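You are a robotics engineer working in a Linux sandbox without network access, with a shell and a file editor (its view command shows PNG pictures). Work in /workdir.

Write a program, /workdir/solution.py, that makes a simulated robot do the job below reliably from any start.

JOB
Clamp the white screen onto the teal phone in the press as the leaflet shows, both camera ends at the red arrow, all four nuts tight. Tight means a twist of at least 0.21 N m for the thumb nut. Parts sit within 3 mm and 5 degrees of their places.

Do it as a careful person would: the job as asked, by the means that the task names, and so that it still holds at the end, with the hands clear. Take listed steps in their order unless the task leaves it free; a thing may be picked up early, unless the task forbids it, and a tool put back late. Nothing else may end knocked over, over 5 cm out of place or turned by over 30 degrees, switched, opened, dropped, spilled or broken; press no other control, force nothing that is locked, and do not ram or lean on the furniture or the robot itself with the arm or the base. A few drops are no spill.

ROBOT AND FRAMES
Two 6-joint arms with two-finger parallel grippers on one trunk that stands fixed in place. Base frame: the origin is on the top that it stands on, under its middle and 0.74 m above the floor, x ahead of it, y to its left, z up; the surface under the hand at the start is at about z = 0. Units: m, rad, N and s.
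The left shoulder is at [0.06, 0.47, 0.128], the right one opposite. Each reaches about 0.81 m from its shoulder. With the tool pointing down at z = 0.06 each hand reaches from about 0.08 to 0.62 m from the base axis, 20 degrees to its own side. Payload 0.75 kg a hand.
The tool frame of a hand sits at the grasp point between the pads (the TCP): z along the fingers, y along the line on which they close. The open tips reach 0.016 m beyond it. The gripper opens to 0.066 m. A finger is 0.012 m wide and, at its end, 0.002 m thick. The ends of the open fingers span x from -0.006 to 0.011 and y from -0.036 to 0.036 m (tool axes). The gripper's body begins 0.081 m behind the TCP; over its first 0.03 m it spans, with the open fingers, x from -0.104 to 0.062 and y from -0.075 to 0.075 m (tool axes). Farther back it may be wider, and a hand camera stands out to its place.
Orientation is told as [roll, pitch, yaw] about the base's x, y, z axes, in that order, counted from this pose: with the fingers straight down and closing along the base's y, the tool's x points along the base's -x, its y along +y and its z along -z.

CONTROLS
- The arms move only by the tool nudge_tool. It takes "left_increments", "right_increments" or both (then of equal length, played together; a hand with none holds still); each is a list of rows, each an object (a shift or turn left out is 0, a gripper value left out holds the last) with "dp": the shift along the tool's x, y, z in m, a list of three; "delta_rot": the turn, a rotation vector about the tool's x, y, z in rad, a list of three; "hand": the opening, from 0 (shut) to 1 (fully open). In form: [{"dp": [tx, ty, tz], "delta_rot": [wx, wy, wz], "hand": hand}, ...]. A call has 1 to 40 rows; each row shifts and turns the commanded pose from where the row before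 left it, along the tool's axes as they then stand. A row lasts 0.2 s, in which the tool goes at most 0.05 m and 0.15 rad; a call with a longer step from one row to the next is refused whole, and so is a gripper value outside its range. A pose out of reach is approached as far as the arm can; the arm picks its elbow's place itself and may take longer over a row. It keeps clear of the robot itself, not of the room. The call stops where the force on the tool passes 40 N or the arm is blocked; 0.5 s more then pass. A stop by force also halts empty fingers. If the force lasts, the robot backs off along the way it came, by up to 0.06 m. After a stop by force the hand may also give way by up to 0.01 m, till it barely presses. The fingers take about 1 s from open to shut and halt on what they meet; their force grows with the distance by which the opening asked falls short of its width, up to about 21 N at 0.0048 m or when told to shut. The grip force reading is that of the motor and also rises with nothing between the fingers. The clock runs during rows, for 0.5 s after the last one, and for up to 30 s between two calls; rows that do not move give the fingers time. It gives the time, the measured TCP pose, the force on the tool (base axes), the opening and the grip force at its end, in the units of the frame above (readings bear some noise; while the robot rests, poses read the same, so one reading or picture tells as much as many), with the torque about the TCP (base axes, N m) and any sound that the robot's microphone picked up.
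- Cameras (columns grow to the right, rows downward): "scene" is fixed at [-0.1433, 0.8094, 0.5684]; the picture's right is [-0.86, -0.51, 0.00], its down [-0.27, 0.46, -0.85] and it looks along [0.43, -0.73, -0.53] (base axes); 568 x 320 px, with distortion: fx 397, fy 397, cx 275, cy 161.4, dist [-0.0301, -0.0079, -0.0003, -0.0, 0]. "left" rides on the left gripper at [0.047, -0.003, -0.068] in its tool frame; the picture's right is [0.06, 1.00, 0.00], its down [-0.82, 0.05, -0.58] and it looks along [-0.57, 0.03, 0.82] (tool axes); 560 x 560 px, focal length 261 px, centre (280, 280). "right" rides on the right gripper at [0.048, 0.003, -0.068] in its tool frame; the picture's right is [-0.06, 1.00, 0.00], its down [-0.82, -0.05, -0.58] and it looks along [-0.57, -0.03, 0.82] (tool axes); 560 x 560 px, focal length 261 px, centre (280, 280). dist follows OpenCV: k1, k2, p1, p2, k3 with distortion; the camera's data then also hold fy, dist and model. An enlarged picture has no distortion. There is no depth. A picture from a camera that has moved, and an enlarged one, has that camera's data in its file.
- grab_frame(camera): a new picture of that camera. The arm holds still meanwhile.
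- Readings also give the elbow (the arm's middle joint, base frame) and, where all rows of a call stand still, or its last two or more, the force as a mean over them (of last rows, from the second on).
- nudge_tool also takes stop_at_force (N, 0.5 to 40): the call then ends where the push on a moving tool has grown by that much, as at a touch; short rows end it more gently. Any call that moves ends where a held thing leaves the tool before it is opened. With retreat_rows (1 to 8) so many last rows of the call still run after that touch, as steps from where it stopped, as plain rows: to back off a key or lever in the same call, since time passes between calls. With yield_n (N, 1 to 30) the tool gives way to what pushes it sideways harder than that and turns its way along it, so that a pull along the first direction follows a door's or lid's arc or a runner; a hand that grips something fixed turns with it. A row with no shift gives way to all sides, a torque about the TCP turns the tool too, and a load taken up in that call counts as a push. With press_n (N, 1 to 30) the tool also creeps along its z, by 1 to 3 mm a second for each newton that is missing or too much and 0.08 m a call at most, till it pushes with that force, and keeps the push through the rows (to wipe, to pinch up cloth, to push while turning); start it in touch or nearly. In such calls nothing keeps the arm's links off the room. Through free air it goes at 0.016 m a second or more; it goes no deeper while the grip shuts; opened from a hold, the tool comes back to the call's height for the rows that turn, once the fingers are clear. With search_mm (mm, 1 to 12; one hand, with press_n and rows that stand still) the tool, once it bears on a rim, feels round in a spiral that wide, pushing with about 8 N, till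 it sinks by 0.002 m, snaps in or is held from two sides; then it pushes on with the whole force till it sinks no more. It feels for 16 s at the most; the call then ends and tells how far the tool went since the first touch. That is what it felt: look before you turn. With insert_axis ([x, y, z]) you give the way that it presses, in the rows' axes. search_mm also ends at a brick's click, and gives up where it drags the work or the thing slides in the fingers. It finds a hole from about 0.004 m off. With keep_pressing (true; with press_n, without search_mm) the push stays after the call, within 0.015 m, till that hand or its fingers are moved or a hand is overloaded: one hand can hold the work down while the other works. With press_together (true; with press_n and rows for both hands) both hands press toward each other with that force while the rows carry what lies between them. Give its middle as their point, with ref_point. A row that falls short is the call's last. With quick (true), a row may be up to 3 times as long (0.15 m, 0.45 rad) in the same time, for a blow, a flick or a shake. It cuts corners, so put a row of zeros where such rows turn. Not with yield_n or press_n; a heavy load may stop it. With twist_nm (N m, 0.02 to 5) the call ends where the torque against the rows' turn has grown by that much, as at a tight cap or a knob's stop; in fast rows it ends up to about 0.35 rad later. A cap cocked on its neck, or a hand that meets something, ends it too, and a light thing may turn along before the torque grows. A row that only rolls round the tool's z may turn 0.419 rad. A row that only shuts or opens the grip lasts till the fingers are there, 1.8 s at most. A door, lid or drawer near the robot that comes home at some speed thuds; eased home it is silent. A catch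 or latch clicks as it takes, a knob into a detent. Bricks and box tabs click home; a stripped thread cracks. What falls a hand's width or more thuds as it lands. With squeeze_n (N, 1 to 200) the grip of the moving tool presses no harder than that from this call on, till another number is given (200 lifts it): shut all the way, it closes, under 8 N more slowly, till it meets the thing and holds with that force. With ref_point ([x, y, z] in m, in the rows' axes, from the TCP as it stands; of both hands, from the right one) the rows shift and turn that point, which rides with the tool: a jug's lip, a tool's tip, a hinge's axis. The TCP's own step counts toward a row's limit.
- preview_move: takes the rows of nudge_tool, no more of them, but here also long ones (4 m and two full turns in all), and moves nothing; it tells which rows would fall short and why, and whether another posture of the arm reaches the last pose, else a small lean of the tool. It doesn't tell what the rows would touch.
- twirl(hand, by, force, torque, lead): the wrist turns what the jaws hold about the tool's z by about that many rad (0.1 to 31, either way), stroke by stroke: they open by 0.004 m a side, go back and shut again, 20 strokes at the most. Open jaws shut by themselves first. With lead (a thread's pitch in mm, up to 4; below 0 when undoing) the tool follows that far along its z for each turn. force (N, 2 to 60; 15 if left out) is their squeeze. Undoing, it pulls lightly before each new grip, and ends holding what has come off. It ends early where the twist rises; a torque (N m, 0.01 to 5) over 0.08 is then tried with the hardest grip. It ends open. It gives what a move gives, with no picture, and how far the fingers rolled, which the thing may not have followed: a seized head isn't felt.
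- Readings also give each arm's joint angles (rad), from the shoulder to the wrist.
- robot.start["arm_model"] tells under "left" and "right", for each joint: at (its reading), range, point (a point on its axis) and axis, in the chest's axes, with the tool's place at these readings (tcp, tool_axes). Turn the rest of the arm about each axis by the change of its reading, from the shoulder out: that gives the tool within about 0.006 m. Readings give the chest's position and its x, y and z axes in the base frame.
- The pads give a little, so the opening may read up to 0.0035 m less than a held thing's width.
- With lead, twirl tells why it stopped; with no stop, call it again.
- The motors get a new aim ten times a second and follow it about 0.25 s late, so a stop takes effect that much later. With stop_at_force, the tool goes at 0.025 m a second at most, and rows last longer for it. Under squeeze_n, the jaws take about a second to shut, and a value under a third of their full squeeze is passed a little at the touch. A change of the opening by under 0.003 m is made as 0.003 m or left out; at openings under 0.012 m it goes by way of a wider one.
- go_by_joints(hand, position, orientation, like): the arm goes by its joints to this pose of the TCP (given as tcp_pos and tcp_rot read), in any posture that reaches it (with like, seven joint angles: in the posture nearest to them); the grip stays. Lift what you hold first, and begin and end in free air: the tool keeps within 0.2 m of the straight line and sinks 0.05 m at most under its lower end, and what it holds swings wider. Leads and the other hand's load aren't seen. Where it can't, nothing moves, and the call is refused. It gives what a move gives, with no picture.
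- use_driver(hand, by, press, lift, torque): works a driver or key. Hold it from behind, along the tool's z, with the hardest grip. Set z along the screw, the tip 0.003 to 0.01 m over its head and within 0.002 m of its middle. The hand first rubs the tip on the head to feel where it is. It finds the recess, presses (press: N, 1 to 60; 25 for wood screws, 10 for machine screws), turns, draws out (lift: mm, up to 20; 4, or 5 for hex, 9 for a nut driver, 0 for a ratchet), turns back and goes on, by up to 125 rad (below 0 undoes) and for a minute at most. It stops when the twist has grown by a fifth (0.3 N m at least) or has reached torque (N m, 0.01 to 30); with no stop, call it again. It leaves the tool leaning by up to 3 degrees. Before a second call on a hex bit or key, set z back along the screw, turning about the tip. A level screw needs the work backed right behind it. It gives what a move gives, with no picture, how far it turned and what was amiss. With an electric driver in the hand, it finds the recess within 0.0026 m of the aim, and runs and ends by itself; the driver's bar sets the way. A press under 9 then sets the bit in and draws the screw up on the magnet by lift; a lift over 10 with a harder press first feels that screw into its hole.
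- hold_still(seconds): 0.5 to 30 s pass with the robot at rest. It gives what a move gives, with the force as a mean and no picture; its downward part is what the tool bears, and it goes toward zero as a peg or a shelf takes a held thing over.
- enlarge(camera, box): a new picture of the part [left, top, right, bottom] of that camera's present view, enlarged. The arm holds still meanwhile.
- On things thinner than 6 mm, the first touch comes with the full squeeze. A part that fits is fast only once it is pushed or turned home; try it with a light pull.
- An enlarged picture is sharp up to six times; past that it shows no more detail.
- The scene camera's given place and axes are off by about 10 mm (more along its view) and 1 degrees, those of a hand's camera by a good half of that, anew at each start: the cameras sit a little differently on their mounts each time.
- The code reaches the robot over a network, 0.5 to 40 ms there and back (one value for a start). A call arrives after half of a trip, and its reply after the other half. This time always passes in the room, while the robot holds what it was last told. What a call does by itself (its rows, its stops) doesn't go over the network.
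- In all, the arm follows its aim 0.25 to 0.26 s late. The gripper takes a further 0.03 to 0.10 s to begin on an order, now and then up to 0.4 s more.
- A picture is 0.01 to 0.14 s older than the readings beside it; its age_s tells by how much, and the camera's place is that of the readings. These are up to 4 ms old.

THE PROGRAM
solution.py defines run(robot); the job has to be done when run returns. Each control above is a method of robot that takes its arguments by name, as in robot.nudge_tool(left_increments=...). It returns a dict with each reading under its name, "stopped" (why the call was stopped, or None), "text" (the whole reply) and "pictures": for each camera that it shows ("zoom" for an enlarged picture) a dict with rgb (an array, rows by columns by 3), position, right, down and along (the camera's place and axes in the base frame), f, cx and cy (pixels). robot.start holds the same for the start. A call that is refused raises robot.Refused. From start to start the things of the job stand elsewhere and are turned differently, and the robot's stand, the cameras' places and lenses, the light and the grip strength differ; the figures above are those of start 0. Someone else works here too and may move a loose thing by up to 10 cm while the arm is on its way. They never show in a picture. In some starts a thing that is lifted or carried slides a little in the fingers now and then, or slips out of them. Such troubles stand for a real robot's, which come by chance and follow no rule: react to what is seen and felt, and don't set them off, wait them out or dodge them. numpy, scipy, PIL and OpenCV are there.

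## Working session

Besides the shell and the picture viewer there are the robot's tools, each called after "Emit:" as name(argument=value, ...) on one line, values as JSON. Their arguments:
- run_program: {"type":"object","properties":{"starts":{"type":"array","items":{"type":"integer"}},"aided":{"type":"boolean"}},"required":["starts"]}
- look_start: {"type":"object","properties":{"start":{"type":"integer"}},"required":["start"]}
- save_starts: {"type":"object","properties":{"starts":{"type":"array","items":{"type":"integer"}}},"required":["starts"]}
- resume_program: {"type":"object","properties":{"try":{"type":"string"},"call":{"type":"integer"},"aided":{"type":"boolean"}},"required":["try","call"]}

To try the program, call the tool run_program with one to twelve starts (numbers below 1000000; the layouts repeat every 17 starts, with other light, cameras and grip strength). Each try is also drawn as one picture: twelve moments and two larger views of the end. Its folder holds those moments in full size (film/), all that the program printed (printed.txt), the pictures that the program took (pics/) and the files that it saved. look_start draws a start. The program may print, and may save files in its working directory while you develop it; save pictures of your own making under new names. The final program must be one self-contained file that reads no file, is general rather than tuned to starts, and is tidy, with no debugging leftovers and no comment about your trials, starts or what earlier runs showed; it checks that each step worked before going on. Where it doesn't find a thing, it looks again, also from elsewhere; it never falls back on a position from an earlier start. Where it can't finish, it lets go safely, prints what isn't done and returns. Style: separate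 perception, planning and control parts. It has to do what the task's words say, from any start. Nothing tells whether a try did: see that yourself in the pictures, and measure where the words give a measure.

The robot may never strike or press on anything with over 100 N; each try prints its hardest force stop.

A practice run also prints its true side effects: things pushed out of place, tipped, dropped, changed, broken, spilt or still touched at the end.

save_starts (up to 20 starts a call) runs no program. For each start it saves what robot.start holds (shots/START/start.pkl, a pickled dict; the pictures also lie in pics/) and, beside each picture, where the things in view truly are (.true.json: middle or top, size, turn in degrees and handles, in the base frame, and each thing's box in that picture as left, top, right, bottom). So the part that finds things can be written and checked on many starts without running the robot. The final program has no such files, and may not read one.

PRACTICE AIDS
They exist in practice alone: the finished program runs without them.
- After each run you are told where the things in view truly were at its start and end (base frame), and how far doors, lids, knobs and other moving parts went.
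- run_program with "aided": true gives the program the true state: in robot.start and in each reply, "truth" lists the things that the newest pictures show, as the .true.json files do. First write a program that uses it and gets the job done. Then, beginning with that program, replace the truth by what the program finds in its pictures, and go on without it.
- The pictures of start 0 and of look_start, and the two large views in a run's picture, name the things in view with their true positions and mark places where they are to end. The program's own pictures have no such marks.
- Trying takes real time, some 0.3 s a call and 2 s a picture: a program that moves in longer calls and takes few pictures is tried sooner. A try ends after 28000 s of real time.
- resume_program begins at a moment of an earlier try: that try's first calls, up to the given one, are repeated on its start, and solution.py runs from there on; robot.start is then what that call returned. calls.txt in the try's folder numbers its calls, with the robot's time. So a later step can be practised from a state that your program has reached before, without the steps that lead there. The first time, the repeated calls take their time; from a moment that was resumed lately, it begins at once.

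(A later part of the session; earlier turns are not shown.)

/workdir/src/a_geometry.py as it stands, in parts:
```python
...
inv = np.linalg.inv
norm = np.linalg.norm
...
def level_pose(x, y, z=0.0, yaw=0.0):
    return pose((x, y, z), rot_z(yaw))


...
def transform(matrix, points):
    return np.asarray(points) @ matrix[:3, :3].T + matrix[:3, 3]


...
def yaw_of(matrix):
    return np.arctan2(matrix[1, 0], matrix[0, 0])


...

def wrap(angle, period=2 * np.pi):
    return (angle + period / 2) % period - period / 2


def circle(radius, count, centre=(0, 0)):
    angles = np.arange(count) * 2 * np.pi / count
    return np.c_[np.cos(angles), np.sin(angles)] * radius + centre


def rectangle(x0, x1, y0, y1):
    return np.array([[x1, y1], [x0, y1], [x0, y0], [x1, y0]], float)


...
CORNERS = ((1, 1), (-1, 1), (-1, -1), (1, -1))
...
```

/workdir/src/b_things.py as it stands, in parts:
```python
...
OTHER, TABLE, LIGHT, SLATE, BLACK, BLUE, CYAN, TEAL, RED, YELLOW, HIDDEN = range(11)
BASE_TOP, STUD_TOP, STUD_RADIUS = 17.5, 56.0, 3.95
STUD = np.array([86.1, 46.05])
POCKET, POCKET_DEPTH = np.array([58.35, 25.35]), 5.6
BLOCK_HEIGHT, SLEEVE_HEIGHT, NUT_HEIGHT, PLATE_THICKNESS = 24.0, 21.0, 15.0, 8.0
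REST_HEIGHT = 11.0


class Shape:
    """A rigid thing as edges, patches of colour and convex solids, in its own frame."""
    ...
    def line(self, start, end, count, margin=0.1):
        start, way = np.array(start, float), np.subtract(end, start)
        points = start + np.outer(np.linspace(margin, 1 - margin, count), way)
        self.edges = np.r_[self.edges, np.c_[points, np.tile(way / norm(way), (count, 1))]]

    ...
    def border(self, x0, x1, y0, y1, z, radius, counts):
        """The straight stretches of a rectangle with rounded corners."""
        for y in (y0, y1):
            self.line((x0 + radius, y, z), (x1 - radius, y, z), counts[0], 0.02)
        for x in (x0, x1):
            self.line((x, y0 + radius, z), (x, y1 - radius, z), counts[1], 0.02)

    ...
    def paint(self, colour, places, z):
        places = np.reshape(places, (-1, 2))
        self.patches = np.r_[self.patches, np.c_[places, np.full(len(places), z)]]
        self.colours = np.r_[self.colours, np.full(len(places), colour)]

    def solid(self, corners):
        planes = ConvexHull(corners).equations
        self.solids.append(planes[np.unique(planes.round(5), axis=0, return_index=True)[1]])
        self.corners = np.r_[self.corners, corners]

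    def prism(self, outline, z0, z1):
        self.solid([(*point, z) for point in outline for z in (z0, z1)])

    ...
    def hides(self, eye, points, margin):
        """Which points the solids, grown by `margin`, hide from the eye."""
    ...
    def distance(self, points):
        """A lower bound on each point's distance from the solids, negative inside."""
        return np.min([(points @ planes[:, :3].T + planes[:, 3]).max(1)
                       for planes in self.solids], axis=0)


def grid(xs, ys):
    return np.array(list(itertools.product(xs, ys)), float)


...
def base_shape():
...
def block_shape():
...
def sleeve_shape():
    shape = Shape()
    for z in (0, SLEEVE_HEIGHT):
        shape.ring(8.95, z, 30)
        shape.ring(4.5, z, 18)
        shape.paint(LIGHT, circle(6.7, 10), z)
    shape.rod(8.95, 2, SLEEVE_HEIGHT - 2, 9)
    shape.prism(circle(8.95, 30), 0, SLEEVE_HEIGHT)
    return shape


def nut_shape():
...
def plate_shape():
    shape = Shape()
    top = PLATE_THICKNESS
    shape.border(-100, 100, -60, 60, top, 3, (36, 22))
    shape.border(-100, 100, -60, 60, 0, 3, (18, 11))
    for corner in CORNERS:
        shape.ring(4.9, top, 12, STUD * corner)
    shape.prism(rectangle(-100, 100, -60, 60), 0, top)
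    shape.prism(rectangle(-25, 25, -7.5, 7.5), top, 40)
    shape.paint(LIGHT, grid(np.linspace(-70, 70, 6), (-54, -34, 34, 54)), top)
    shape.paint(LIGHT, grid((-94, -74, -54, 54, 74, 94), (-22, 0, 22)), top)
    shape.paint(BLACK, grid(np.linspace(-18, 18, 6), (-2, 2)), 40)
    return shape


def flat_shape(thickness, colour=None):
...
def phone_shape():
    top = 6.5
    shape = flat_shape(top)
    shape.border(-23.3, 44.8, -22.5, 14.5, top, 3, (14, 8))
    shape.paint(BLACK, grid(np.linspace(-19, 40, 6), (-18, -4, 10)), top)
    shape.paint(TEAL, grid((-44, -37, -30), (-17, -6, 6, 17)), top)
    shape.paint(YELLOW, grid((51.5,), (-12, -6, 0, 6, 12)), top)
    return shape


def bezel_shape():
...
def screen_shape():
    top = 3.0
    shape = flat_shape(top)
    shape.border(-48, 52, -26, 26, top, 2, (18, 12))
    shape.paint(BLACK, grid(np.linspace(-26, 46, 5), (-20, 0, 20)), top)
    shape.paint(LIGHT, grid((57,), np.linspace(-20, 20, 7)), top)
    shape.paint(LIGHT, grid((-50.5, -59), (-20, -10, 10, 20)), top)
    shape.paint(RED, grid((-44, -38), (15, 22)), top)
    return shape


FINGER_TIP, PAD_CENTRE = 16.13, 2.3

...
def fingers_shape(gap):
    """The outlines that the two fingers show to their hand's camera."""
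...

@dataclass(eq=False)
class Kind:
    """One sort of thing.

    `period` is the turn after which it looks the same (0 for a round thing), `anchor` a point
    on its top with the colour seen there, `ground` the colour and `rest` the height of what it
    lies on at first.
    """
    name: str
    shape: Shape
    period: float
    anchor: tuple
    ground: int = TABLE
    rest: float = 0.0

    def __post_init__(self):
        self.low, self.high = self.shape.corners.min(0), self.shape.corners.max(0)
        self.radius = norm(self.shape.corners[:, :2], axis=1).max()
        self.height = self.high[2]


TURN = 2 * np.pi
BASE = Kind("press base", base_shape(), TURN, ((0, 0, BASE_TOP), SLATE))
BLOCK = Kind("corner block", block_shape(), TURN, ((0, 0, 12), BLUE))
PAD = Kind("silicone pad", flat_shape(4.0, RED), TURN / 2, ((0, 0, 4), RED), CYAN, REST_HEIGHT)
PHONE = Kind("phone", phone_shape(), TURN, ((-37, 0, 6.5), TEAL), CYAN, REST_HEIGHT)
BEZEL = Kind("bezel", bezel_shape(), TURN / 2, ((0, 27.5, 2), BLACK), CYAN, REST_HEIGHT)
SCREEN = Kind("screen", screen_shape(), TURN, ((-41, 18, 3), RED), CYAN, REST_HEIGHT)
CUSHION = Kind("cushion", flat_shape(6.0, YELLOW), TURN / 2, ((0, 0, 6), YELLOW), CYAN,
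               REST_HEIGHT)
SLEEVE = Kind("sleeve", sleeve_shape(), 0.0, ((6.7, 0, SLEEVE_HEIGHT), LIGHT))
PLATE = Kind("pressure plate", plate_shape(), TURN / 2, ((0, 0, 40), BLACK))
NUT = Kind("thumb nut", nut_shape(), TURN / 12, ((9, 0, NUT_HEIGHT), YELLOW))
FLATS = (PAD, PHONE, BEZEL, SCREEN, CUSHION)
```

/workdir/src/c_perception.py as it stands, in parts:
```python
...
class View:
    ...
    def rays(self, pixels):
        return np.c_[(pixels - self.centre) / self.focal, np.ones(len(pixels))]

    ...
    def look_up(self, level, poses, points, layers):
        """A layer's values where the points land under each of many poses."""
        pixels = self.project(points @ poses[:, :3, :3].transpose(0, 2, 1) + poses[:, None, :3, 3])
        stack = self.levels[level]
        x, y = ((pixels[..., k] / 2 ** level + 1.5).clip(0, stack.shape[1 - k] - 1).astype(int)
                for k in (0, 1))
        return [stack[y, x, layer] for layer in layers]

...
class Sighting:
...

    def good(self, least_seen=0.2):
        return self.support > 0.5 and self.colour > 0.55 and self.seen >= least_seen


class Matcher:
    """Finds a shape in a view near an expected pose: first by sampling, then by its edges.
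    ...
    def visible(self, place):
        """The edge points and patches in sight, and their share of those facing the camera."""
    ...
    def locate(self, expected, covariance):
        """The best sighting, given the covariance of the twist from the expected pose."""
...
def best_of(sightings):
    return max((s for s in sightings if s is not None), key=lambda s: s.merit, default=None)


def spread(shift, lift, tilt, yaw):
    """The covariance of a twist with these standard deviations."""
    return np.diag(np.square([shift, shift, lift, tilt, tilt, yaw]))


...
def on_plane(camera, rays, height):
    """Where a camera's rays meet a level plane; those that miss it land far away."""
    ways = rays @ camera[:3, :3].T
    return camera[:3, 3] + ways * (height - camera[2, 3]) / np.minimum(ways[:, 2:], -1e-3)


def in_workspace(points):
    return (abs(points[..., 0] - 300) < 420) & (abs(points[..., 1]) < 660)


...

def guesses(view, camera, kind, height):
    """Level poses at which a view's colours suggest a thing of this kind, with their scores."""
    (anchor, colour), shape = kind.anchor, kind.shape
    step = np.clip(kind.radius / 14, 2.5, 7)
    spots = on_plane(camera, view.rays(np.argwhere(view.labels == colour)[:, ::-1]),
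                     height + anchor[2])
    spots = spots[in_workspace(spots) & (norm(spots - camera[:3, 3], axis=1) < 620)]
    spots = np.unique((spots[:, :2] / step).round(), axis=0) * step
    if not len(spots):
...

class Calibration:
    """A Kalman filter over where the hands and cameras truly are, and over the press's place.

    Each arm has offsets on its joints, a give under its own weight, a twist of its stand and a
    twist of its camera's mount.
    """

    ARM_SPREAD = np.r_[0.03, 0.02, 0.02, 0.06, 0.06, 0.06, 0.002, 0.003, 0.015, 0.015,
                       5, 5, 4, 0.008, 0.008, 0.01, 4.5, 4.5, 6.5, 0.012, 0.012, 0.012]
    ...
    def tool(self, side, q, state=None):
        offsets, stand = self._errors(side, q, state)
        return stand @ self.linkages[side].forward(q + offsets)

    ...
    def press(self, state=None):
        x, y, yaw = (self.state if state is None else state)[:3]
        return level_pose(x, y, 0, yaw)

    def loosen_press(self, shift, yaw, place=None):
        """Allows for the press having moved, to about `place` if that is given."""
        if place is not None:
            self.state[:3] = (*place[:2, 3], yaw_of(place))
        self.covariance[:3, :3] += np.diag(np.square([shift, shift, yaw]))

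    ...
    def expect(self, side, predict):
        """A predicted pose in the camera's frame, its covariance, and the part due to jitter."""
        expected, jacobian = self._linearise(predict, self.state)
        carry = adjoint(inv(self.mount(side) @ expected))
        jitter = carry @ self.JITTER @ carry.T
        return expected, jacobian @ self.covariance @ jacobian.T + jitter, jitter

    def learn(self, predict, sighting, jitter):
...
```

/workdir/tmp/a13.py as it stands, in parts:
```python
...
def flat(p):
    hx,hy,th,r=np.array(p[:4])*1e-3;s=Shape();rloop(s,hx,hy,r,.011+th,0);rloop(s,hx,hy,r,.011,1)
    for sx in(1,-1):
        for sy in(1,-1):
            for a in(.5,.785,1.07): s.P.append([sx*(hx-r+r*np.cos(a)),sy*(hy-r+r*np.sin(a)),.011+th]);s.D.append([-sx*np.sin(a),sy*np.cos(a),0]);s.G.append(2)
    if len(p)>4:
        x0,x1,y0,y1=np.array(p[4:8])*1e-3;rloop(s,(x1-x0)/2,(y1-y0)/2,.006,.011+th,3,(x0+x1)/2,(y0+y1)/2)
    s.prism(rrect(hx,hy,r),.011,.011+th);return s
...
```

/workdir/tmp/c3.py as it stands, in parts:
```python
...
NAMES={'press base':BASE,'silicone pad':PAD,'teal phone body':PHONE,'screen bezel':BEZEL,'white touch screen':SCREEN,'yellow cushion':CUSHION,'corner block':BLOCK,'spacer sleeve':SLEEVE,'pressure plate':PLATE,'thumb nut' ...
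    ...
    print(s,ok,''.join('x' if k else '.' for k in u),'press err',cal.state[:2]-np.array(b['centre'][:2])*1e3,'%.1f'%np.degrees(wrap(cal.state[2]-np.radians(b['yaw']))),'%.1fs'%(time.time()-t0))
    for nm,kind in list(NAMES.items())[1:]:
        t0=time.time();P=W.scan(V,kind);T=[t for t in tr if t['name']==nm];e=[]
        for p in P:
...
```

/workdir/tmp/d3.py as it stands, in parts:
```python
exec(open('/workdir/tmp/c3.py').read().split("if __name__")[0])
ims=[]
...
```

View /workdir/tmp/a.png

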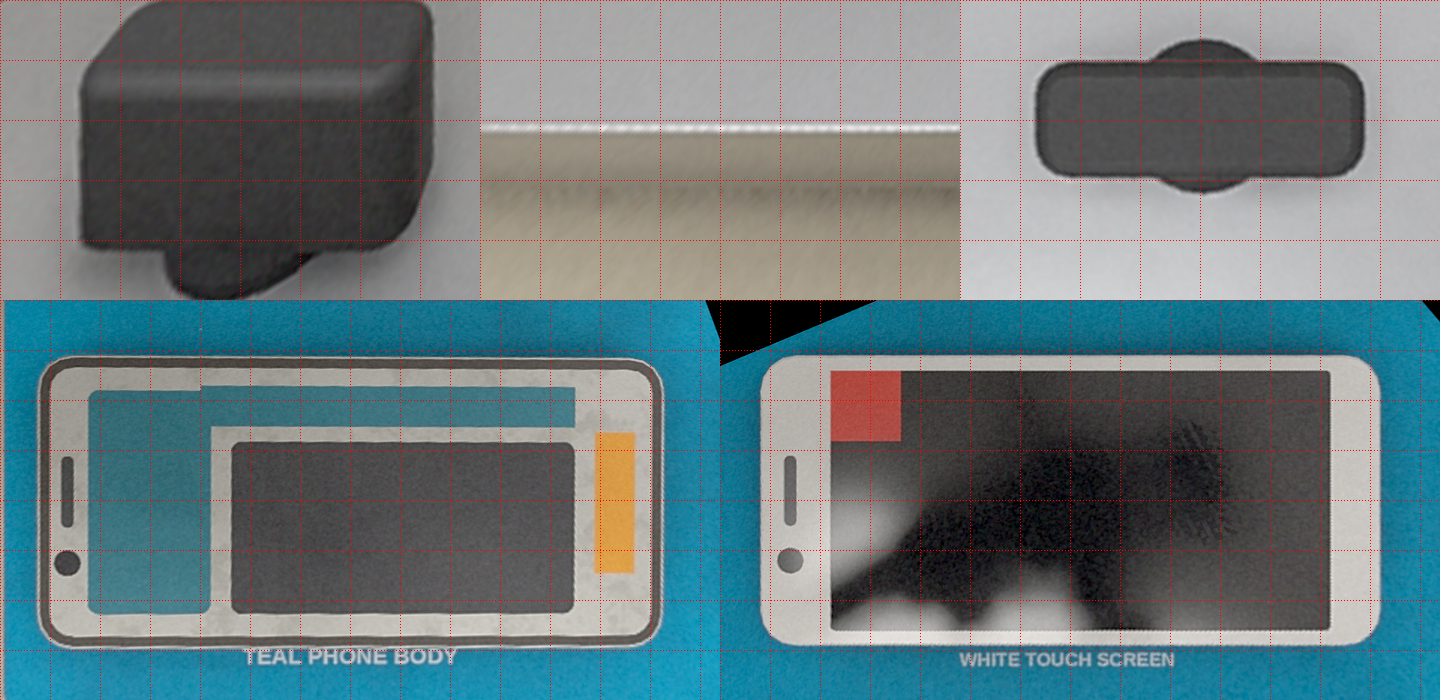

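```bash
cd /workdir && python - <<'E'
import re
p='src/b_things.py';s=open(p).read()
s=s.replace("24.0, 21.0, 15.0, 8.0","24.0, 21.0, 15.0, 10.0")
s=s.replace("""    shape.border(-100, 100, -60, 60, 0, 3, (18, 11))
""","")
s=s.replace("""    shape.prism(rectangle(-25, 25, -7.5, 7.5), top, 40)
""","""    shape.prism(rectangle(-27, 27, -9, 9), top, 40)
    shape.prism(circle(14, 8), top, top + 4)
""")
s=s.replace("""    shape.border(-23.3, 44.8, -22.5, 14.5, top, 3, (14, 8))
    shape.paint(BLACK, grid(np.linspace(-19, 40, 6), (-18, -4, 10)), top)
""","""    shape.border(-23.5, 44.7, -22.6, 11.5, top, 3, (14, 8))
    shape.line((-52.3, -20, top), (-52.3, 20, top), 8)
    shape.line((-28, 22.7, top), (44, 22.7, top), 12)
    shape.paint(BLACK, grid(np.linspace(-19, 40, 6), (-18, -6, 7)), top)
""")
s=s.replace("shape.paint(YELLOW, grid((51.5,), (-12, -6, 0, 6, 12)), top)","shape.paint(YELLOW, grid((53,), (-11, -6, 0, 5, 10)), top)")
s=s.replace("""    shape.paint(BLACK, grid(np.linspace(-26, 46, 5), (-20, 0, 20)), top)
""","""    shape.paint(BLACK, grid(np.linspace(-26, 46, 4), (-16, 16)), top)
""")
s=s.replace("""        shape.paint(LIGHT, circle(6.7, 10), z)
""","""        shape.paint(LIGHT, circle(6.7, 10), z)
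        shape.paint(BLACK, circle(0.8, 3), z)
""")
s=s.replace("""FINGER_TIP, PAD_CENTRE =""",'''def leaflet_shape():
    """An A3 board that leans back, with its origin in the middle of its lower edge."""
    def face(across, up):
        return np.array([up * np.sin(0.475), 210 - across, up * np.cos(0.475)])
    shape = Shape()
    for across in (0, 420):
        shape.line(face(across, 0), face(across, 298), 24, 0.03)
    for up in (0, 298):
        shape.line(face(0, up), face(420, up), 36, 0.03)
    margin = [(across, 4) for across in range(20, 420, 38)] + list(grid((4, 416), range(30, 290, 40)))
    for colour, spots in ((LIGHT, margin), (RED, grid((248, 260, 272), (224, 230))),
                          (YELLOW, grid((246, 258, 270), (143, 150))),
                          (YELLOW, grid((348, 360, 372), (127, 133)))):
        for spot in spots:
            shape.paint(colour, face(*spot)[:2], face(*spot)[2])
    shape.solid([face(across, up) + (depth, 0, 0) for across, up in grid((0, 420), (0, 298))
                 for depth in (0, 5)] + [(170, 210, 0), (170, -210, 0)])
    return shape


def stand_shape():
    """The robot's own post and the feet of its arms."""
    shape = Shape()
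    shape.prism(circle(55, 12), 0, 700)
    for shoulder in SHOULDERS.values():
        shape.prism(circle(108, 12, shoulder[:2]), 0, 22)
        shape.prism(circle(72, 12, shoulder[:2]), 0, 170)
    return shape


FINGER_TIP, PAD_CENTRE =''')
s=s.replace("REST_HEIGHT = 11.0\n","REST_HEIGHT = 11.0\nSHOULDERS = {\"left\": (60, 470, 128), \"right\": (60, -470, 128)}\n")
i=s.index("@dataclass(eq=False)\nclass Kind")
s=s[:i]+'''@dataclass(eq=False)
class Kind:
    """One sort of thing.

    `period` is the turn after which it looks the same (0 for a round thing), `anchor` a point
    on its top with the colour seen there, and `rest` the height of what it lies on at first.
    """
    name: str
    shape: Shape
    period: float = 0.0
    anchor: tuple = None
    rest: float = 0.0

    def __post_init__(self):
        corners = self.shape.corners
        self.radius = norm(corners[:, :2], axis=1).max()
        self.height = corners[:, 2].max()
        self.middle = np.array([0, 0, self.height / 2])
        step = np.clip(self.radius / 8, 5, 12)
        span = np.arange(-self.radius - 12, self.radius + 12, step)
        spots = np.c_[grid(span, span), np.ones(len(span) ** 2)]
        spots = spots[abs(self.shape.distance(spots + self.middle * (self.radius < 30)) - 10) < 4]
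        self.surroundings = spots[::1 + len(spots) // 40]


TURN = 2 * np.pi
STAND = Kind("robot's stand", stand_shape())
LEAFLET = Kind("leaflet", leaflet_shape(), TURN, ((59.5, -150, 115.6), YELLOW))
BASE = Kind("press base", base_shape(), TURN, ((0, 0, BASE_TOP), SLATE))
BLOCK = Kind("corner block", block_shape(), TURN, ((0, 0, 12), BLUE))
PAD = Kind("silicone pad", flat_shape(4.0, RED), TURN / 2, ((0, 0, 4), RED), REST_HEIGHT)
PHONE = Kind("phone", phone_shape(), TURN, ((-37, 0, 6.5), TEAL), REST_HEIGHT)
BEZEL = Kind("bezel", bezel_shape(), TURN / 2, ((0, 27.5, 2), BLACK), REST_HEIGHT)
SCREEN = Kind("screen", screen_shape(), TURN, ((-41, 18, 3), RED), REST_HEIGHT)
CUSHION = Kind("cushion", flat_shape(6.0, YELLOW), TURN / 2, ((0, 0, 6), YELLOW), REST_HEIGHT)
SLEEVE = Kind("sleeve", sleeve_shape(), 0.0, ((6.7, 0, SLEEVE_HEIGHT), LIGHT))
PLATE = Kind("pressure plate", plate_shape(), TURN / 2, ((0, 0, 40), BLACK))
NUT = Kind("thumb nut", nut_shape(), TURN / 12, ((9, 0, NUT_HEIGHT), YELLOW))
FLATS = (PAD, PHONE, BEZEL, SCREEN, CUSHION)
SMALL = (BLOCK, NUT, SLEEVE)


def seats_of(kind):
    """Where the things of a kind belong, in the press's frame, whose arrow points along -x."""
    if kind is BLOCK:
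        return [level_pose(*POCKET * corner, BASE_TOP - POCKET_DEPTH, k * TURN / 4)
                for k, corner in enumerate(CORNERS)]
    if kind in FLATS:
        return [level_pose(0, 0, BASE_TOP + sum(flat.height for flat in FLATS[:FLATS.index(kind)]))]
    if kind is PLATE:
        return [level_pose(0, 0, BASE_TOP + SLEEVE_HEIGHT)]
    height = BASE_TOP if kind is SLEEVE else BASE_TOP + SLEEVE_HEIGHT + PLATE_THICKNESS
    return [level_pose(*STUD * corner, height) for corner in CORNERS]
'''
open(p,'w').write(s)

p='src/c_perception.py';s=open(p).read()
i=s.index("def guesses(");j=s.index("class Calibration")
s=s[:i]+'''def guesses(view, camera, kind, height, allowed):
    """Level poses at which a view's colours suggest a thing of this kind, with their scores.

    `allowed` tells for an array of points whether the thing's anchor may be there.
    """
    (anchor, colour), shape = kind.anchor, kind.shape
    step = np.clip(kind.radius / 18, 2.0, 8)
    spots = on_plane(camera, view.rays(np.argwhere(view.labels == colour)[:, ::-1]),
                     height + anchor[2])
    spots = spots[in_workspace(spots) & (norm(spots - camera[:3, 3], axis=1) < 620)]
    spots = np.unique((spots / step).round(), axis=0) * step
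    spots = spots[allowed(spots), :2]
    if not len(spots):
        return []
    count = int(np.clip(kind.period * kind.radius / 6, 1, 90))
    turns = np.array([level_pose(0, 0, height, kind.period * k / count) for k in range(count)])
    poses = np.repeat(turns[None], len(spots), axis=0)
    poses[..., :2, 3] = spots[:, None] - turns[:, :2, :3] @ anchor
    poses = poses.reshape(-1, 4, 4)
    upper = ~shape.hides(np.array([0, 0, 1e4]), shape.patches, -0.1)
    level = 0 if kind.radius < 30 else 1 if kind.radius < 150 else 2
    scores = np.concatenate([view.look_up(level, inv(camera) @ some, shape.patches[upper],
                                          [2 + shape.colours[upper]])[0].mean(1)
                             for some in np.array_split(poses, 1 + len(poses) // 8000)])
    poses, scores = poses[scores > 0.15], scores[scores > 0.15]
    table, mat = view.look_up(level, inv(camera) @ poses, kind.surroundings, (2 + TABLE, 2 + CYAN))
    scores = np.sqrt(scores) * (0.25 + 0.75 * (table + mat).mean(1))
    order = np.argsort(-scores)
    order = order[scores[order] > 0.3]
    found = []
    while len(order) and len(found) < 6:
        found.append((scores[order[0]], poses[order[0]]))
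        order = order[norm(poses[order, :2, 3] - poses[order[0], :2, 3], axis=1)
                      > min(kind.radius + 6, 40)]
    return found


'''+s[j:]
s=s.replace('''    def good(self, least_seen=0.2):
        return self.support > 0.5 and self.colour > 0.55 and self.seen >= least_seen''','''    def good(self, seen=0.2, support=0.5):
        return self.support > support and self.colour > 0.55 and self.seen >= seen''')
open(p,'w').write(s)
E
cat > src/d_world.py <<'E'


@dataclass(eq=False)
class Part:
    """A thing of the job: loose at `place`, fitted at `seat` in the press's frame, or held."""
    kind: Kind
    place: np.ndarray
    seat: np.ndarray = None
    held: bool = False


class World:
    """What the robot believes about the press and the parts, kept up from pictures."""

    def __init__(self, calibration):
        self.calibration = calibration
        self.table_colours = {}
        self.fixtures = [(STAND, np.eye(4))]
        self.parts = []
        self.has_press = False

    def prepare(self, view):
        return view.prepare(self.table_colours[view.side], self.calibration.mount(view.side))

    def loose(self, kind=None):
        return [part for part in self.parts if part.seat is None and not part.held
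                and kind in (None, part.kind)]

    def fitted(self, kind):
        return [part for part in self.parts if part.seat is not None and part.kind is kind]

    def free_seats(self, kind):
        return [seat for seat in seats_of(kind)
                if all(norm((part.seat - seat)[:2, 3]) > 20 for part in self.fitted(kind))]

    def place_of(self, part):
        return part.place if part.seat is None else self.calibration.press() @ part.seat

    def things(self, without=()):
        """The kind and pose of everything that stands on the table."""
        things = self.fixtures + [(part.kind, self.place_of(part)) for part in self.parts
                                  if not part.held and part not in without]
        if self.has_press and BASE not in without:
            things.append((BASE, self.calibration.press()))
        return things

    def matcher(self, view, shape, without=(), carried=None):
        """A matcher that knows what is in the way; `carried` is a kind and its pose in the tool."""
        into = inv(self.calibration.camera(view))
        screens = [(kind.shape, into @ place) for kind, place in self.things(without)]
        if carried:
            screens.append((carried[0].shape, inv(self.calibration.mount(view.side)) @ carried[1]))
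        return Matcher(view, shape, screens)

    def candidates(self, views, kind, height, without=()):
        """Guesses at a kind over several views, best first, clear of what is known to be there."""
        things = [(other.shape, inv(place)) for other, place in self.things(without)]
        found = []
        for view in views:
            camera = self.calibration.camera(view)

            def allowed(points):
                return ~np.any([shape.hides(transform(into, camera[:3, 3]),
                                            transform(into, points), 2.0)
                                for shape, into in things], axis=0)
            found += [(*guess, view) for guess in guesses(view, camera, kind, height, allowed)]
        return [entry[1:] for entry in sorted(found, key=lambda entry: -entry[0])]

    def learn_mount(self, view):
        """Learns where a camera sits on its hand from how it sees the fingers."""
        def predict(state):
            return inv(self.calibration.mount(view.side, state))
        view.prepare(self.table_colours[view.side])
        expected, covariance, _ = self.calibration.expect(view.side, predict)
        sighting = Matcher(view, fingers_shape(view.gap)).locate(expected, covariance)
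        if sighting is None or not sighting.good():
            return False
        self.calibration.learn(predict, sighting, spread(0.1, 0.1, 0.002, 0.002))
        return True

    def _press_from(self, view):
        return lambda state: inv(self.calibration.camera(view, state)) @ self.calibration.press(state)

    def sight_press(self, view, carried=None):
        """The press's pose as this view has it, or None; the calibration learns from it."""
        predict = self._press_from(view)
        expected, covariance, jitter = self.calibration.expect(view.side, predict)
        sighting = self.matcher(view, BASE.shape, [BASE], carried).locate(expected, 2 * covariance)
        if sighting is None or not sighting.good(0.1, 0.6):
            return None
        self.calibration.learn(predict, sighting, jitter)
        return self.calibration.camera(view) @ sighting.place

    def find_press(self, views):
        """Looks for the press anywhere in these views."""
        fitted = [BASE] + [part for part in self.parts if part.seat is not None]
        for place, view in self.candidates(views, BASE, 0, fitted)[:8]:
            camera = self.calibration.camera(view)
            _, covariance, _ = self.calibration.expect(
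                view.side, lambda state: inv(self.calibration.camera(view, state)) @ place)
            matcher = self.matcher(view, BASE.shape, fitted)
            sighting = best_of(matcher.locate(inv(camera) @ place @ level_pose(0, 0, 0, turn),
                                              0.3 * covariance + spread(6, 3, 0.01, 0.06))
                               for turn in (0, np.pi))
            if sighting and sighting.good(0.4, 0.6):
                self.calibration.loosen_press(100, 0.5, camera @ sighting.place)
                predict = self._press_from(view)
                self.calibration.learn(predict, sighting,
                                       self.calibration.expect(view.side, predict)[2])
                self.has_press = True
                return True
        return False

    def find_leaflet(self, views):
        """Looks for the leaflet's board, which the hands have to keep clear of."""
        self.fixtures = self.fixtures[:1]
        found = []
        for place, view in self.candidates(views, LEAFLET, 0)[:8]:
            sighting = self.sight(view, LEAFLET, place, spread(10, 3, 0.015, 0.05))
            if sighting:
                found.append((sighting.merit, self.calibration.camera(view) @ sighting.place))
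        if found:
            self.fixtures.append((LEAFLET, levelled(max(found, key=lambda entry: entry[0])[1], 0)))
        return bool(found)

    def sight(self, view, kind, place, covariance, without=(), turns=(0,)):
        """A sighting of a thing near `place`, or of its best turn about its own axis."""
        matcher = self.matcher(view, kind.shape, without)
        expected = inv(self.calibration.camera(view)) @ place
        sighting = best_of(matcher.locate(expected @ level_pose(0, 0, 0, turn), covariance)
                           for turn in turns)
        return sighting if sighting is not None and sighting.good(support=0.42) else None

    def sight_held(self, view, kind, held, covariance):
        """The pose in the tool of a thing that is held about at `held`, or None."""
        mount = self.calibration.mount(view.side)
        sighting = Matcher(view, kind.shape).locate(inv(mount) @ held, covariance)
        return mount @ sighting.place if sighting is not None and sighting.good() else None

    def in_plain_sight(self, view, part):
        into = inv(self.calibration.camera(view))
        return (norm((into @ part.place)[:3, 3]) < 330 and
                self.matcher(view, part.kind.shape, [part]).visible(into @ part.place)[2] > 0.9)

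    def scan(self, views, kind):
        """Brings the loose things of a kind up to date from these views."""
        known, found = self.loose(kind), []
        for place, view in self.candidates(views, kind, kind.rest, known)[:30]:
            if any(overlaps(kind, other, place) for other in found):
                continue
            turns = np.arange(4) * TURN / 4 if kind is BLOCK else (0,)
            turning = min(0.25, 6 / kind.radius) if kind.period else 0
            sighting = self.sight(view, kind, place, spread(3, 2, 0.012, turning), known, turns)
            if sighting and sighting.seen > 0.5:
                found.append(levelled(self.calibration.camera(view) @ sighting.place, kind.rest))
                if kind not in SMALL:
                    break
        for part in known:
            same = [k for k, place in enumerate(found) if overlaps(kind, part.place, place)]
            if same:
                part.place = nearest_turn(kind, found.pop(same[0]), part.place)
            elif found and kind not in SMALL or any(self.in_plain_sight(v, part) for v in views):
                self.parts.remove(part)
        self.parts += [Part(kind, place) for place in found]


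def overlaps(kind, place, other):
    return norm((place - other)[:2, 3]) < min(kind.radius + 6, 40)


def nearest_turn(kind, place, like):
    """Of the poses in which a thing looks as at `place`, the one turned most like `like`."""
    turn = wrap(yaw_of(inv(place) @ like))
    return place @ level_pose(0, 0, 0, turn - wrap(turn, kind.period) if kind.period else turn)
E
python - <<'E'
p='/workdir/src/a_geometry.py';s=open(p).read()
s=s.replace('''def wrap(''','''def levelled(matrix, height=None):
    x, y, z = matrix[:3, 3]
    return level_pose(x, y, z if height is None else height, yaw_of(matrix))


def wrap(''')
open(p,'w').write(s)
p='/workdir/tmp/c3.py';s=open(p).read()
s=s.replace("t0=time.time();P=W.scan(V,kind);","t0=time.time();W.scan(V,kind);P=[p.place for p in W.loose(kind)];")
s=s.replace("    for nm,kind in list(NAMES.items())[1:]:","    t0=time.time();print('   leaflet',W.find_leaflet(V),W.fixtures[-1][1][:2,3],np.degrees(yaw_of(W.fixtures[-1][1])).round(1),'%.1fs'%(time.time()-t0))\n    for nm,kind in sorted(list(NAMES.items())[1:],key=lambda e:(-e[1].radius,e[1] is BEZEL)):")
open(p,'w').write(s)
E
cd /workdir && python tmp/c3.py
```

```text
100 True xxx..xxx.x press err [-3.7   1.31] 0.0 4.3s
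   leaflet True [661.94  23.72] -102.7 0.5s
     plate 3/-0 1.1s | bezel 4/-1 0.7s | pad 6/-1 0.3s | phone 5/-1 0.5s | screen 3/-0 0.1s | cushion 6/-1 0.4s | block 4/1 5/0 6/0 4/-0 1.6s | nut ?309,-260 ?187,-258 4/-1 4/1 ?302,-257 19/-3 20/-5 ?187,-259 0.7s | sleeve 4/0 5/0 4/0 4/0 3.6s
101 True xxx..xxx.. press err [ 0.32 -7.1 ] -0.9 3.9s
   leaflet True [ 702.77 -121.65] -179.6 0.6s
     plate 10/-1 1.0s | bezel 6/-2 0.7s | pad 12/1 0.2s | phone 12/-2 0.5s | screen 11/-1 0.1s | cushion 9/-1 0.4s | block 6/-1 8/1 7/-1 5/1 1.8s | nut ?275,-269 4/-2 ?278,-149 ?225,-127 ?272,-131 ?221,-116 ?221,-140 1.2s | sleeve 6/0 3/0 7/0 5/0 3.1s
102 True xxx..xxx.x press err [-3.21  1.88] -0.1 4.0s
   leaflet False [0. 0.] 0.0 0.4s
     plate 3/-0 1.2s | bezel 4/-1 0.8s | pad 5/-1 0.3s | phone 5/-1 0.6s | screen 4/-0 0.1s | cushion 5/0 0.5s | block 4/-2 4/-1 4/-1 1/-0 10/0 1.5s | nut ?350,-242 ?341,-178 3/-11 ?314,-329 13/13 0.9s | sleeve 3/0 3/0 4/0 ?395,-293 3.7s
103 True xxx..xxx.. press err [-2.58  1.52] 0.0 3.7s
   leaflet True [688.07   5.91] -100.6 0.5s
     plate 3/0 1.1s | bezel 4/-0 0.7s | pad 5/-1 0.4s | phone 7/-0 0.5s | screen 4/-0 0.1s | cushion 7/0 0.5s | block 2/-1 1/1 2/-0 2/0 2.0s | nut ?306,-408 ?316,-312 2/-2 ?369,-197 ?307,-307 ?298,-406 11/-10 1.0s | sleeve 3/0 2/0 3/0 3/0 3.4s
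104 True xxx.xxxx.x press err [ 3.34 -7.07] -0.7 3.7s
   leaflet True [684.85 -18.01] -103.5 0.5s
     plate 9/-1 1.1s | bezel 10/-1 0.7s | pad 8/-1 0.3s | phone 11/-1 0.4s | screen 13/-1 0.1s | cushion 9/-1 0.5s | block 4/-3 5/-2 4/-1 25/82 18/-2 19/-128 2.1s | nut 7/8 ?346,-303 5/-8 ?259,-333 14/7 ?250,-310 18/-15 0.9s | sleeve 4/0 8/0 6/0 7/0 3.4s
105 True xxx.xxxx.. press err [-4.2  -4.04] -0.3 3.8s
   leaflet True [676.3  10.9] -100.8 0.4s
     plate 10/-1 1.2s | bezel 5/-1 0.8s | pad 3/-0 0.3s | phone 2/0 0.4s | screen 4/-0 0.1s | cushion 4/1 0.4s | block 10/-0 7/-0 9/0 8/-0 1.2s | nut 7/-4 ?393,-511 ?386,-231 ?454,-176 ?376,-214 ?439,-163 ?384,-507 ?378,-240 11/-11 0.9s | sleeve 8/0 8/0 7/0 6/0 3.0s
106 True xxx.xxxx.. press err [-1.74  4.8 ] 1.0 3.9s
   leaflet False [0. 0.] 0.0 0.5s
     plate 5/1 1.3s | bezel 4/1 0.8s | pad 2/1 0.4s | phone 6/1 0.5s | screen 7/1 0.2s | cushion 6/1 0.4s | block 3/1 3/2 3/1 4/1 1.7s | nut 2/-1 ?304,-308 ?278,-397 4/-2 22/3 ?296,-286 0.9s | sleeve 6/0 4/0 5/0 5/0 3.2s
107 True xxx..xxx.. press err [-0.4   0.77] 0.2 3.7s
   leaflet True [ 709.42 -141.46] -126.1 0.4s
     plate 0/0 1.1s | bezel 1/-0 0.8s | pad 3/-1 0.4s | phone 1/-1 0.5s | screen 2/-1 0.1s | cushion 6/0 0.4s | block 1/-0 1/0 1/-2 1/1 1.1s | nut ?345,-239 ?359,-331 2/9 1/11 22/15 ?347,-310 ?338,-237 12/6 1/-14 1.0s | sleeve 0/0 1/0 1/0 2/0 20/0 3.5s
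```

```bash
cd /workdir && python - <<'E'
p='src/d_world.py';s=open(p).read()
i=s.index("    def find_leaflet");j=s.index("    def sight(self")
s=s[:i]+'''    def find_leaflet(self, views):
        """Looks for the leaflet's board, which faces the robot and has to be kept clear of."""
        self.fixtures = self.fixtures[:1]
        shape = LEAFLET.shape
        poses = np.array([level_pose(x, y, 0, yaw) for x in range(400, 760, 10)
                          for y in range(-280, 290, 16) for yaw in np.arange(-0.6, 0.61, 0.06)])
        intos = [inv(self.calibration.camera(view)) for view in views]
        scores = sum(view.look_up(2, into @ poses, shape.patches, [2 + shape.colours])[0].mean(1)
                     for view, into in zip(views, intos))
        place, best = poses[scores.argmax()], 0.0
        for view in views:
            sighting = self.sight(view, LEAFLET, place, spread(9, 3, 0.015, 0.04))
            if sighting and sighting.seen * sighting.support > best:
                best = sighting.seen * sighting.support
                seen = self.calibration.camera(view) @ sighting.place
                self.fixtures[1:] = [(LEAFLET, levelled(seen, 0))]
        return best > 0

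'''+s[j:]
s=s.replace('''            if any(overlaps(kind, other, place) for other in found):
                continue
''','''            eye = self.calibration.camera(view)[:3, 3]
            sight_line = place[:3, 3] - eye
            if any(norm(np.cross(other[:3, 3] - eye, sight_line)) / norm(sight_line)
                   < kind.radius + 0.02 * norm(sight_line) for other in found):
                continue
''')
s=s.replace('''            found += [(*guess, view) for guess in guesses(view, camera, kind, height, allowed)]
''','''            found += [(score - norm(place[:3, 3] - camera[:3, 3]) / 2000, place, view)
                      for score, place in guesses(view, camera, kind, height, allowed)]
''')
open(p,'w').write(s)
p='src/c_perception.py';s=open(p).read()
s=s.replace("(norm(spots - camera[:3, 3], axis=1) < 620)]","(norm(spots - camera[:3, 3], axis=1) < reach)]")
s=s.replace("    step = np.clip(kind.radius / 18, 2.0, 8)\n","    step, reach = np.clip(kind.radius / 18, 2.0, 8), 480 if kind in SMALL else 620\n")
s=s.replace("level = 0 if kind.radius < 30 else 1 if kind.radius < 150 else 2","level = 0 if kind in SMALL else 1")
open(p,'w').write(s)
p='src/b_things.py';s=open(p).read()
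s=s.replace("""    shape.solid([face(across""","""    shape.paint(TABLE, grid((-12,), range(-200, 201, 25)), 0)
    shape.solid([face(across""")
s=s.replace("margin = [(across, 4) for across in range(20, 420, 38)] + list(grid((4, 416), range(30, 290, 40)))","margin = np.r_[grid(range(10, 420, 25), (10,)), grid((8, 412), range(30, 290, 40))]")
s=s.replace('''leaflet_shape(), TURN, ((59.5, -150, 115.6), YELLOW))''','''leaflet_shape())''')
open(p,'w').write(s)
E
python tmp/c3.py
```

```text
100 True xxx..xxx.x press err [-3.7   1.31] 0.0 4.3s
   leaflet True [482.89  84.73] 1.8 1.1s
     plate 3/-0 1.0s | bezel 4/-1 0.8s | pad 6/-1 0.3s | phone 5/-1 0.6s | screen 3/-0 0.1s | cushion 6/-1 0.5s | block 4/1 5/0 6/0 4/1 1.1s | nut ?309,-260 ?187,-258 4/-1 4/1 0.4s | sleeve 4/0 5/0 4/0 4/0 ?671,-294 2.3s
101 True xxx..xxx.. press err [-0.26 -7.15] -1.0 3.8s
   leaflet True [538.19  75.81] -0.5 1.0s
     plate 10/-1 1.0s | bezel 6/-2 0.7s | pad 5/-2 0.2s | phone 12/-2 0.5s | screen 10/-1 0.1s | cushion 9/-1 0.4s | block 5/-1 4/-0 8/-1 7/-1 1.2s | nut ?274,-269 ?277,-149 4/-1 ?224,-127 0.4s | sleeve 5/0 4/0 7/0 6/0 2.6s
102 True xxx..xxx.x press err [-3.21  1.88] -0.1 3.6s
   leaflet True [507.46  32.01] 0.8 1.0s
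     plate 3/-0 1.1s | bezel 5/-0 0.7s | pad 5/-1 0.3s | phone 5/-1 0.5s | screen 4/-0 0.1s | cushion 5/-0 0.5s | block 4/0 4/-1 1/-0 3/-2 1.1s | nut ?341,-178 ?350,-242 3/-11 ?314,-329 0.5s | sleeve 3/0 3/0 4/0 3/0 ?504,232 2.3s
103 True xxx..xxx.. press err [-2.58  1.52] 0.0 3.6s
   leaflet True [532.96 -27.01] 1.0 1.0s
     plate 3/0 1.0s | bezel 4/-0 0.6s | pad 5/-1 0.3s | phone 7/-0 0.5s | screen 4/-0 0.1s | cushion 7/0 0.5s | block 2/-0 2/-1 1/1 2/0 1.1s | nut 2/-2 ?306,-408 ?316,-312 ?369,-197 0.6s | sleeve 2/0 3/0 3/0 3/0 ?530,-164 2.5s
104 True xxx.xxxx.x press err [ 3.34 -7.07] -0.7 3.5s
   leaflet True [538.13 -41.15] 0.2 0.9s
     plate 9/-1 1.0s | bezel 10/-1 0.6s | pad 8/-1 0.3s | phone 11/-1 0.5s | screen 13/-1 0.1s | cushion 9/-1 0.4s | block 5/-2 5/-1 4/-1 9/5 1.2s | nut 7/8 ?346,-303 5/-8 ?259,-333 0.6s | sleeve 4/0 8/0 6/0 7/0 ?534,-150 ?538,104 ?537,-242 2.5s
105 True xxx.xxxx.. press err [-4.2  -4.04] -0.3 3.7s
   leaflet True [533.36  -1.88] -1.3 1.1s
     plate 10/-1 1.2s | bezel 5/-1 0.8s | pad 3/-0 0.4s | phone 2/0 0.5s | screen 4/-0 0.1s | cushion 7/-0 0.4s | block 7/-0 10/-0 9/0 8/-0 1.2s | nut 7/-4 ?386,-231 ?393,-511 ?454,-176 ?445,-178 0.7s | sleeve 8/0 8/0 7/0 7/0 ?525,-156 2.4s
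106 True xxx.xxxx.. press err [-1.74  4.8 ] 1.0 3.9s
   leaflet True [527.27 -24.6 ] -0.1 1.0s
     plate 6/1 1.1s | bezel 4/1 0.7s | pad 2/1 0.4s | phone 6/1 0.5s | screen 7/1 0.2s | cushion 6/1 0.5s | block 3/1 3/2 3/1 4/1 1.4s | nut 2/-1 ?304,-308 ?278,-397 4/-2 0.7s | sleeve 6/0 4/0 5/0 3/0 ?528,94 2.4s
107 True xxx..xxx.. press err [-0.81  1.  ] 0.2 3.5s
   leaflet True [536.52 -25.82] 2.2 0.9s
     plate 1/0 1.0s | bezel 2/-0 0.7s | pad 2/-0 0.4s | phone 1/-1 0.5s | screen 2/-1 0.1s | cushion 6/0 0.4s | block 1/-1 1/-0 1/0 1/1 1.1s | nut ?345,-239 ?359,-331 2/5 2/8 0.8s | sleeve 1/0 0/0 1/0 2/0 ?542,-228 2.5s
```

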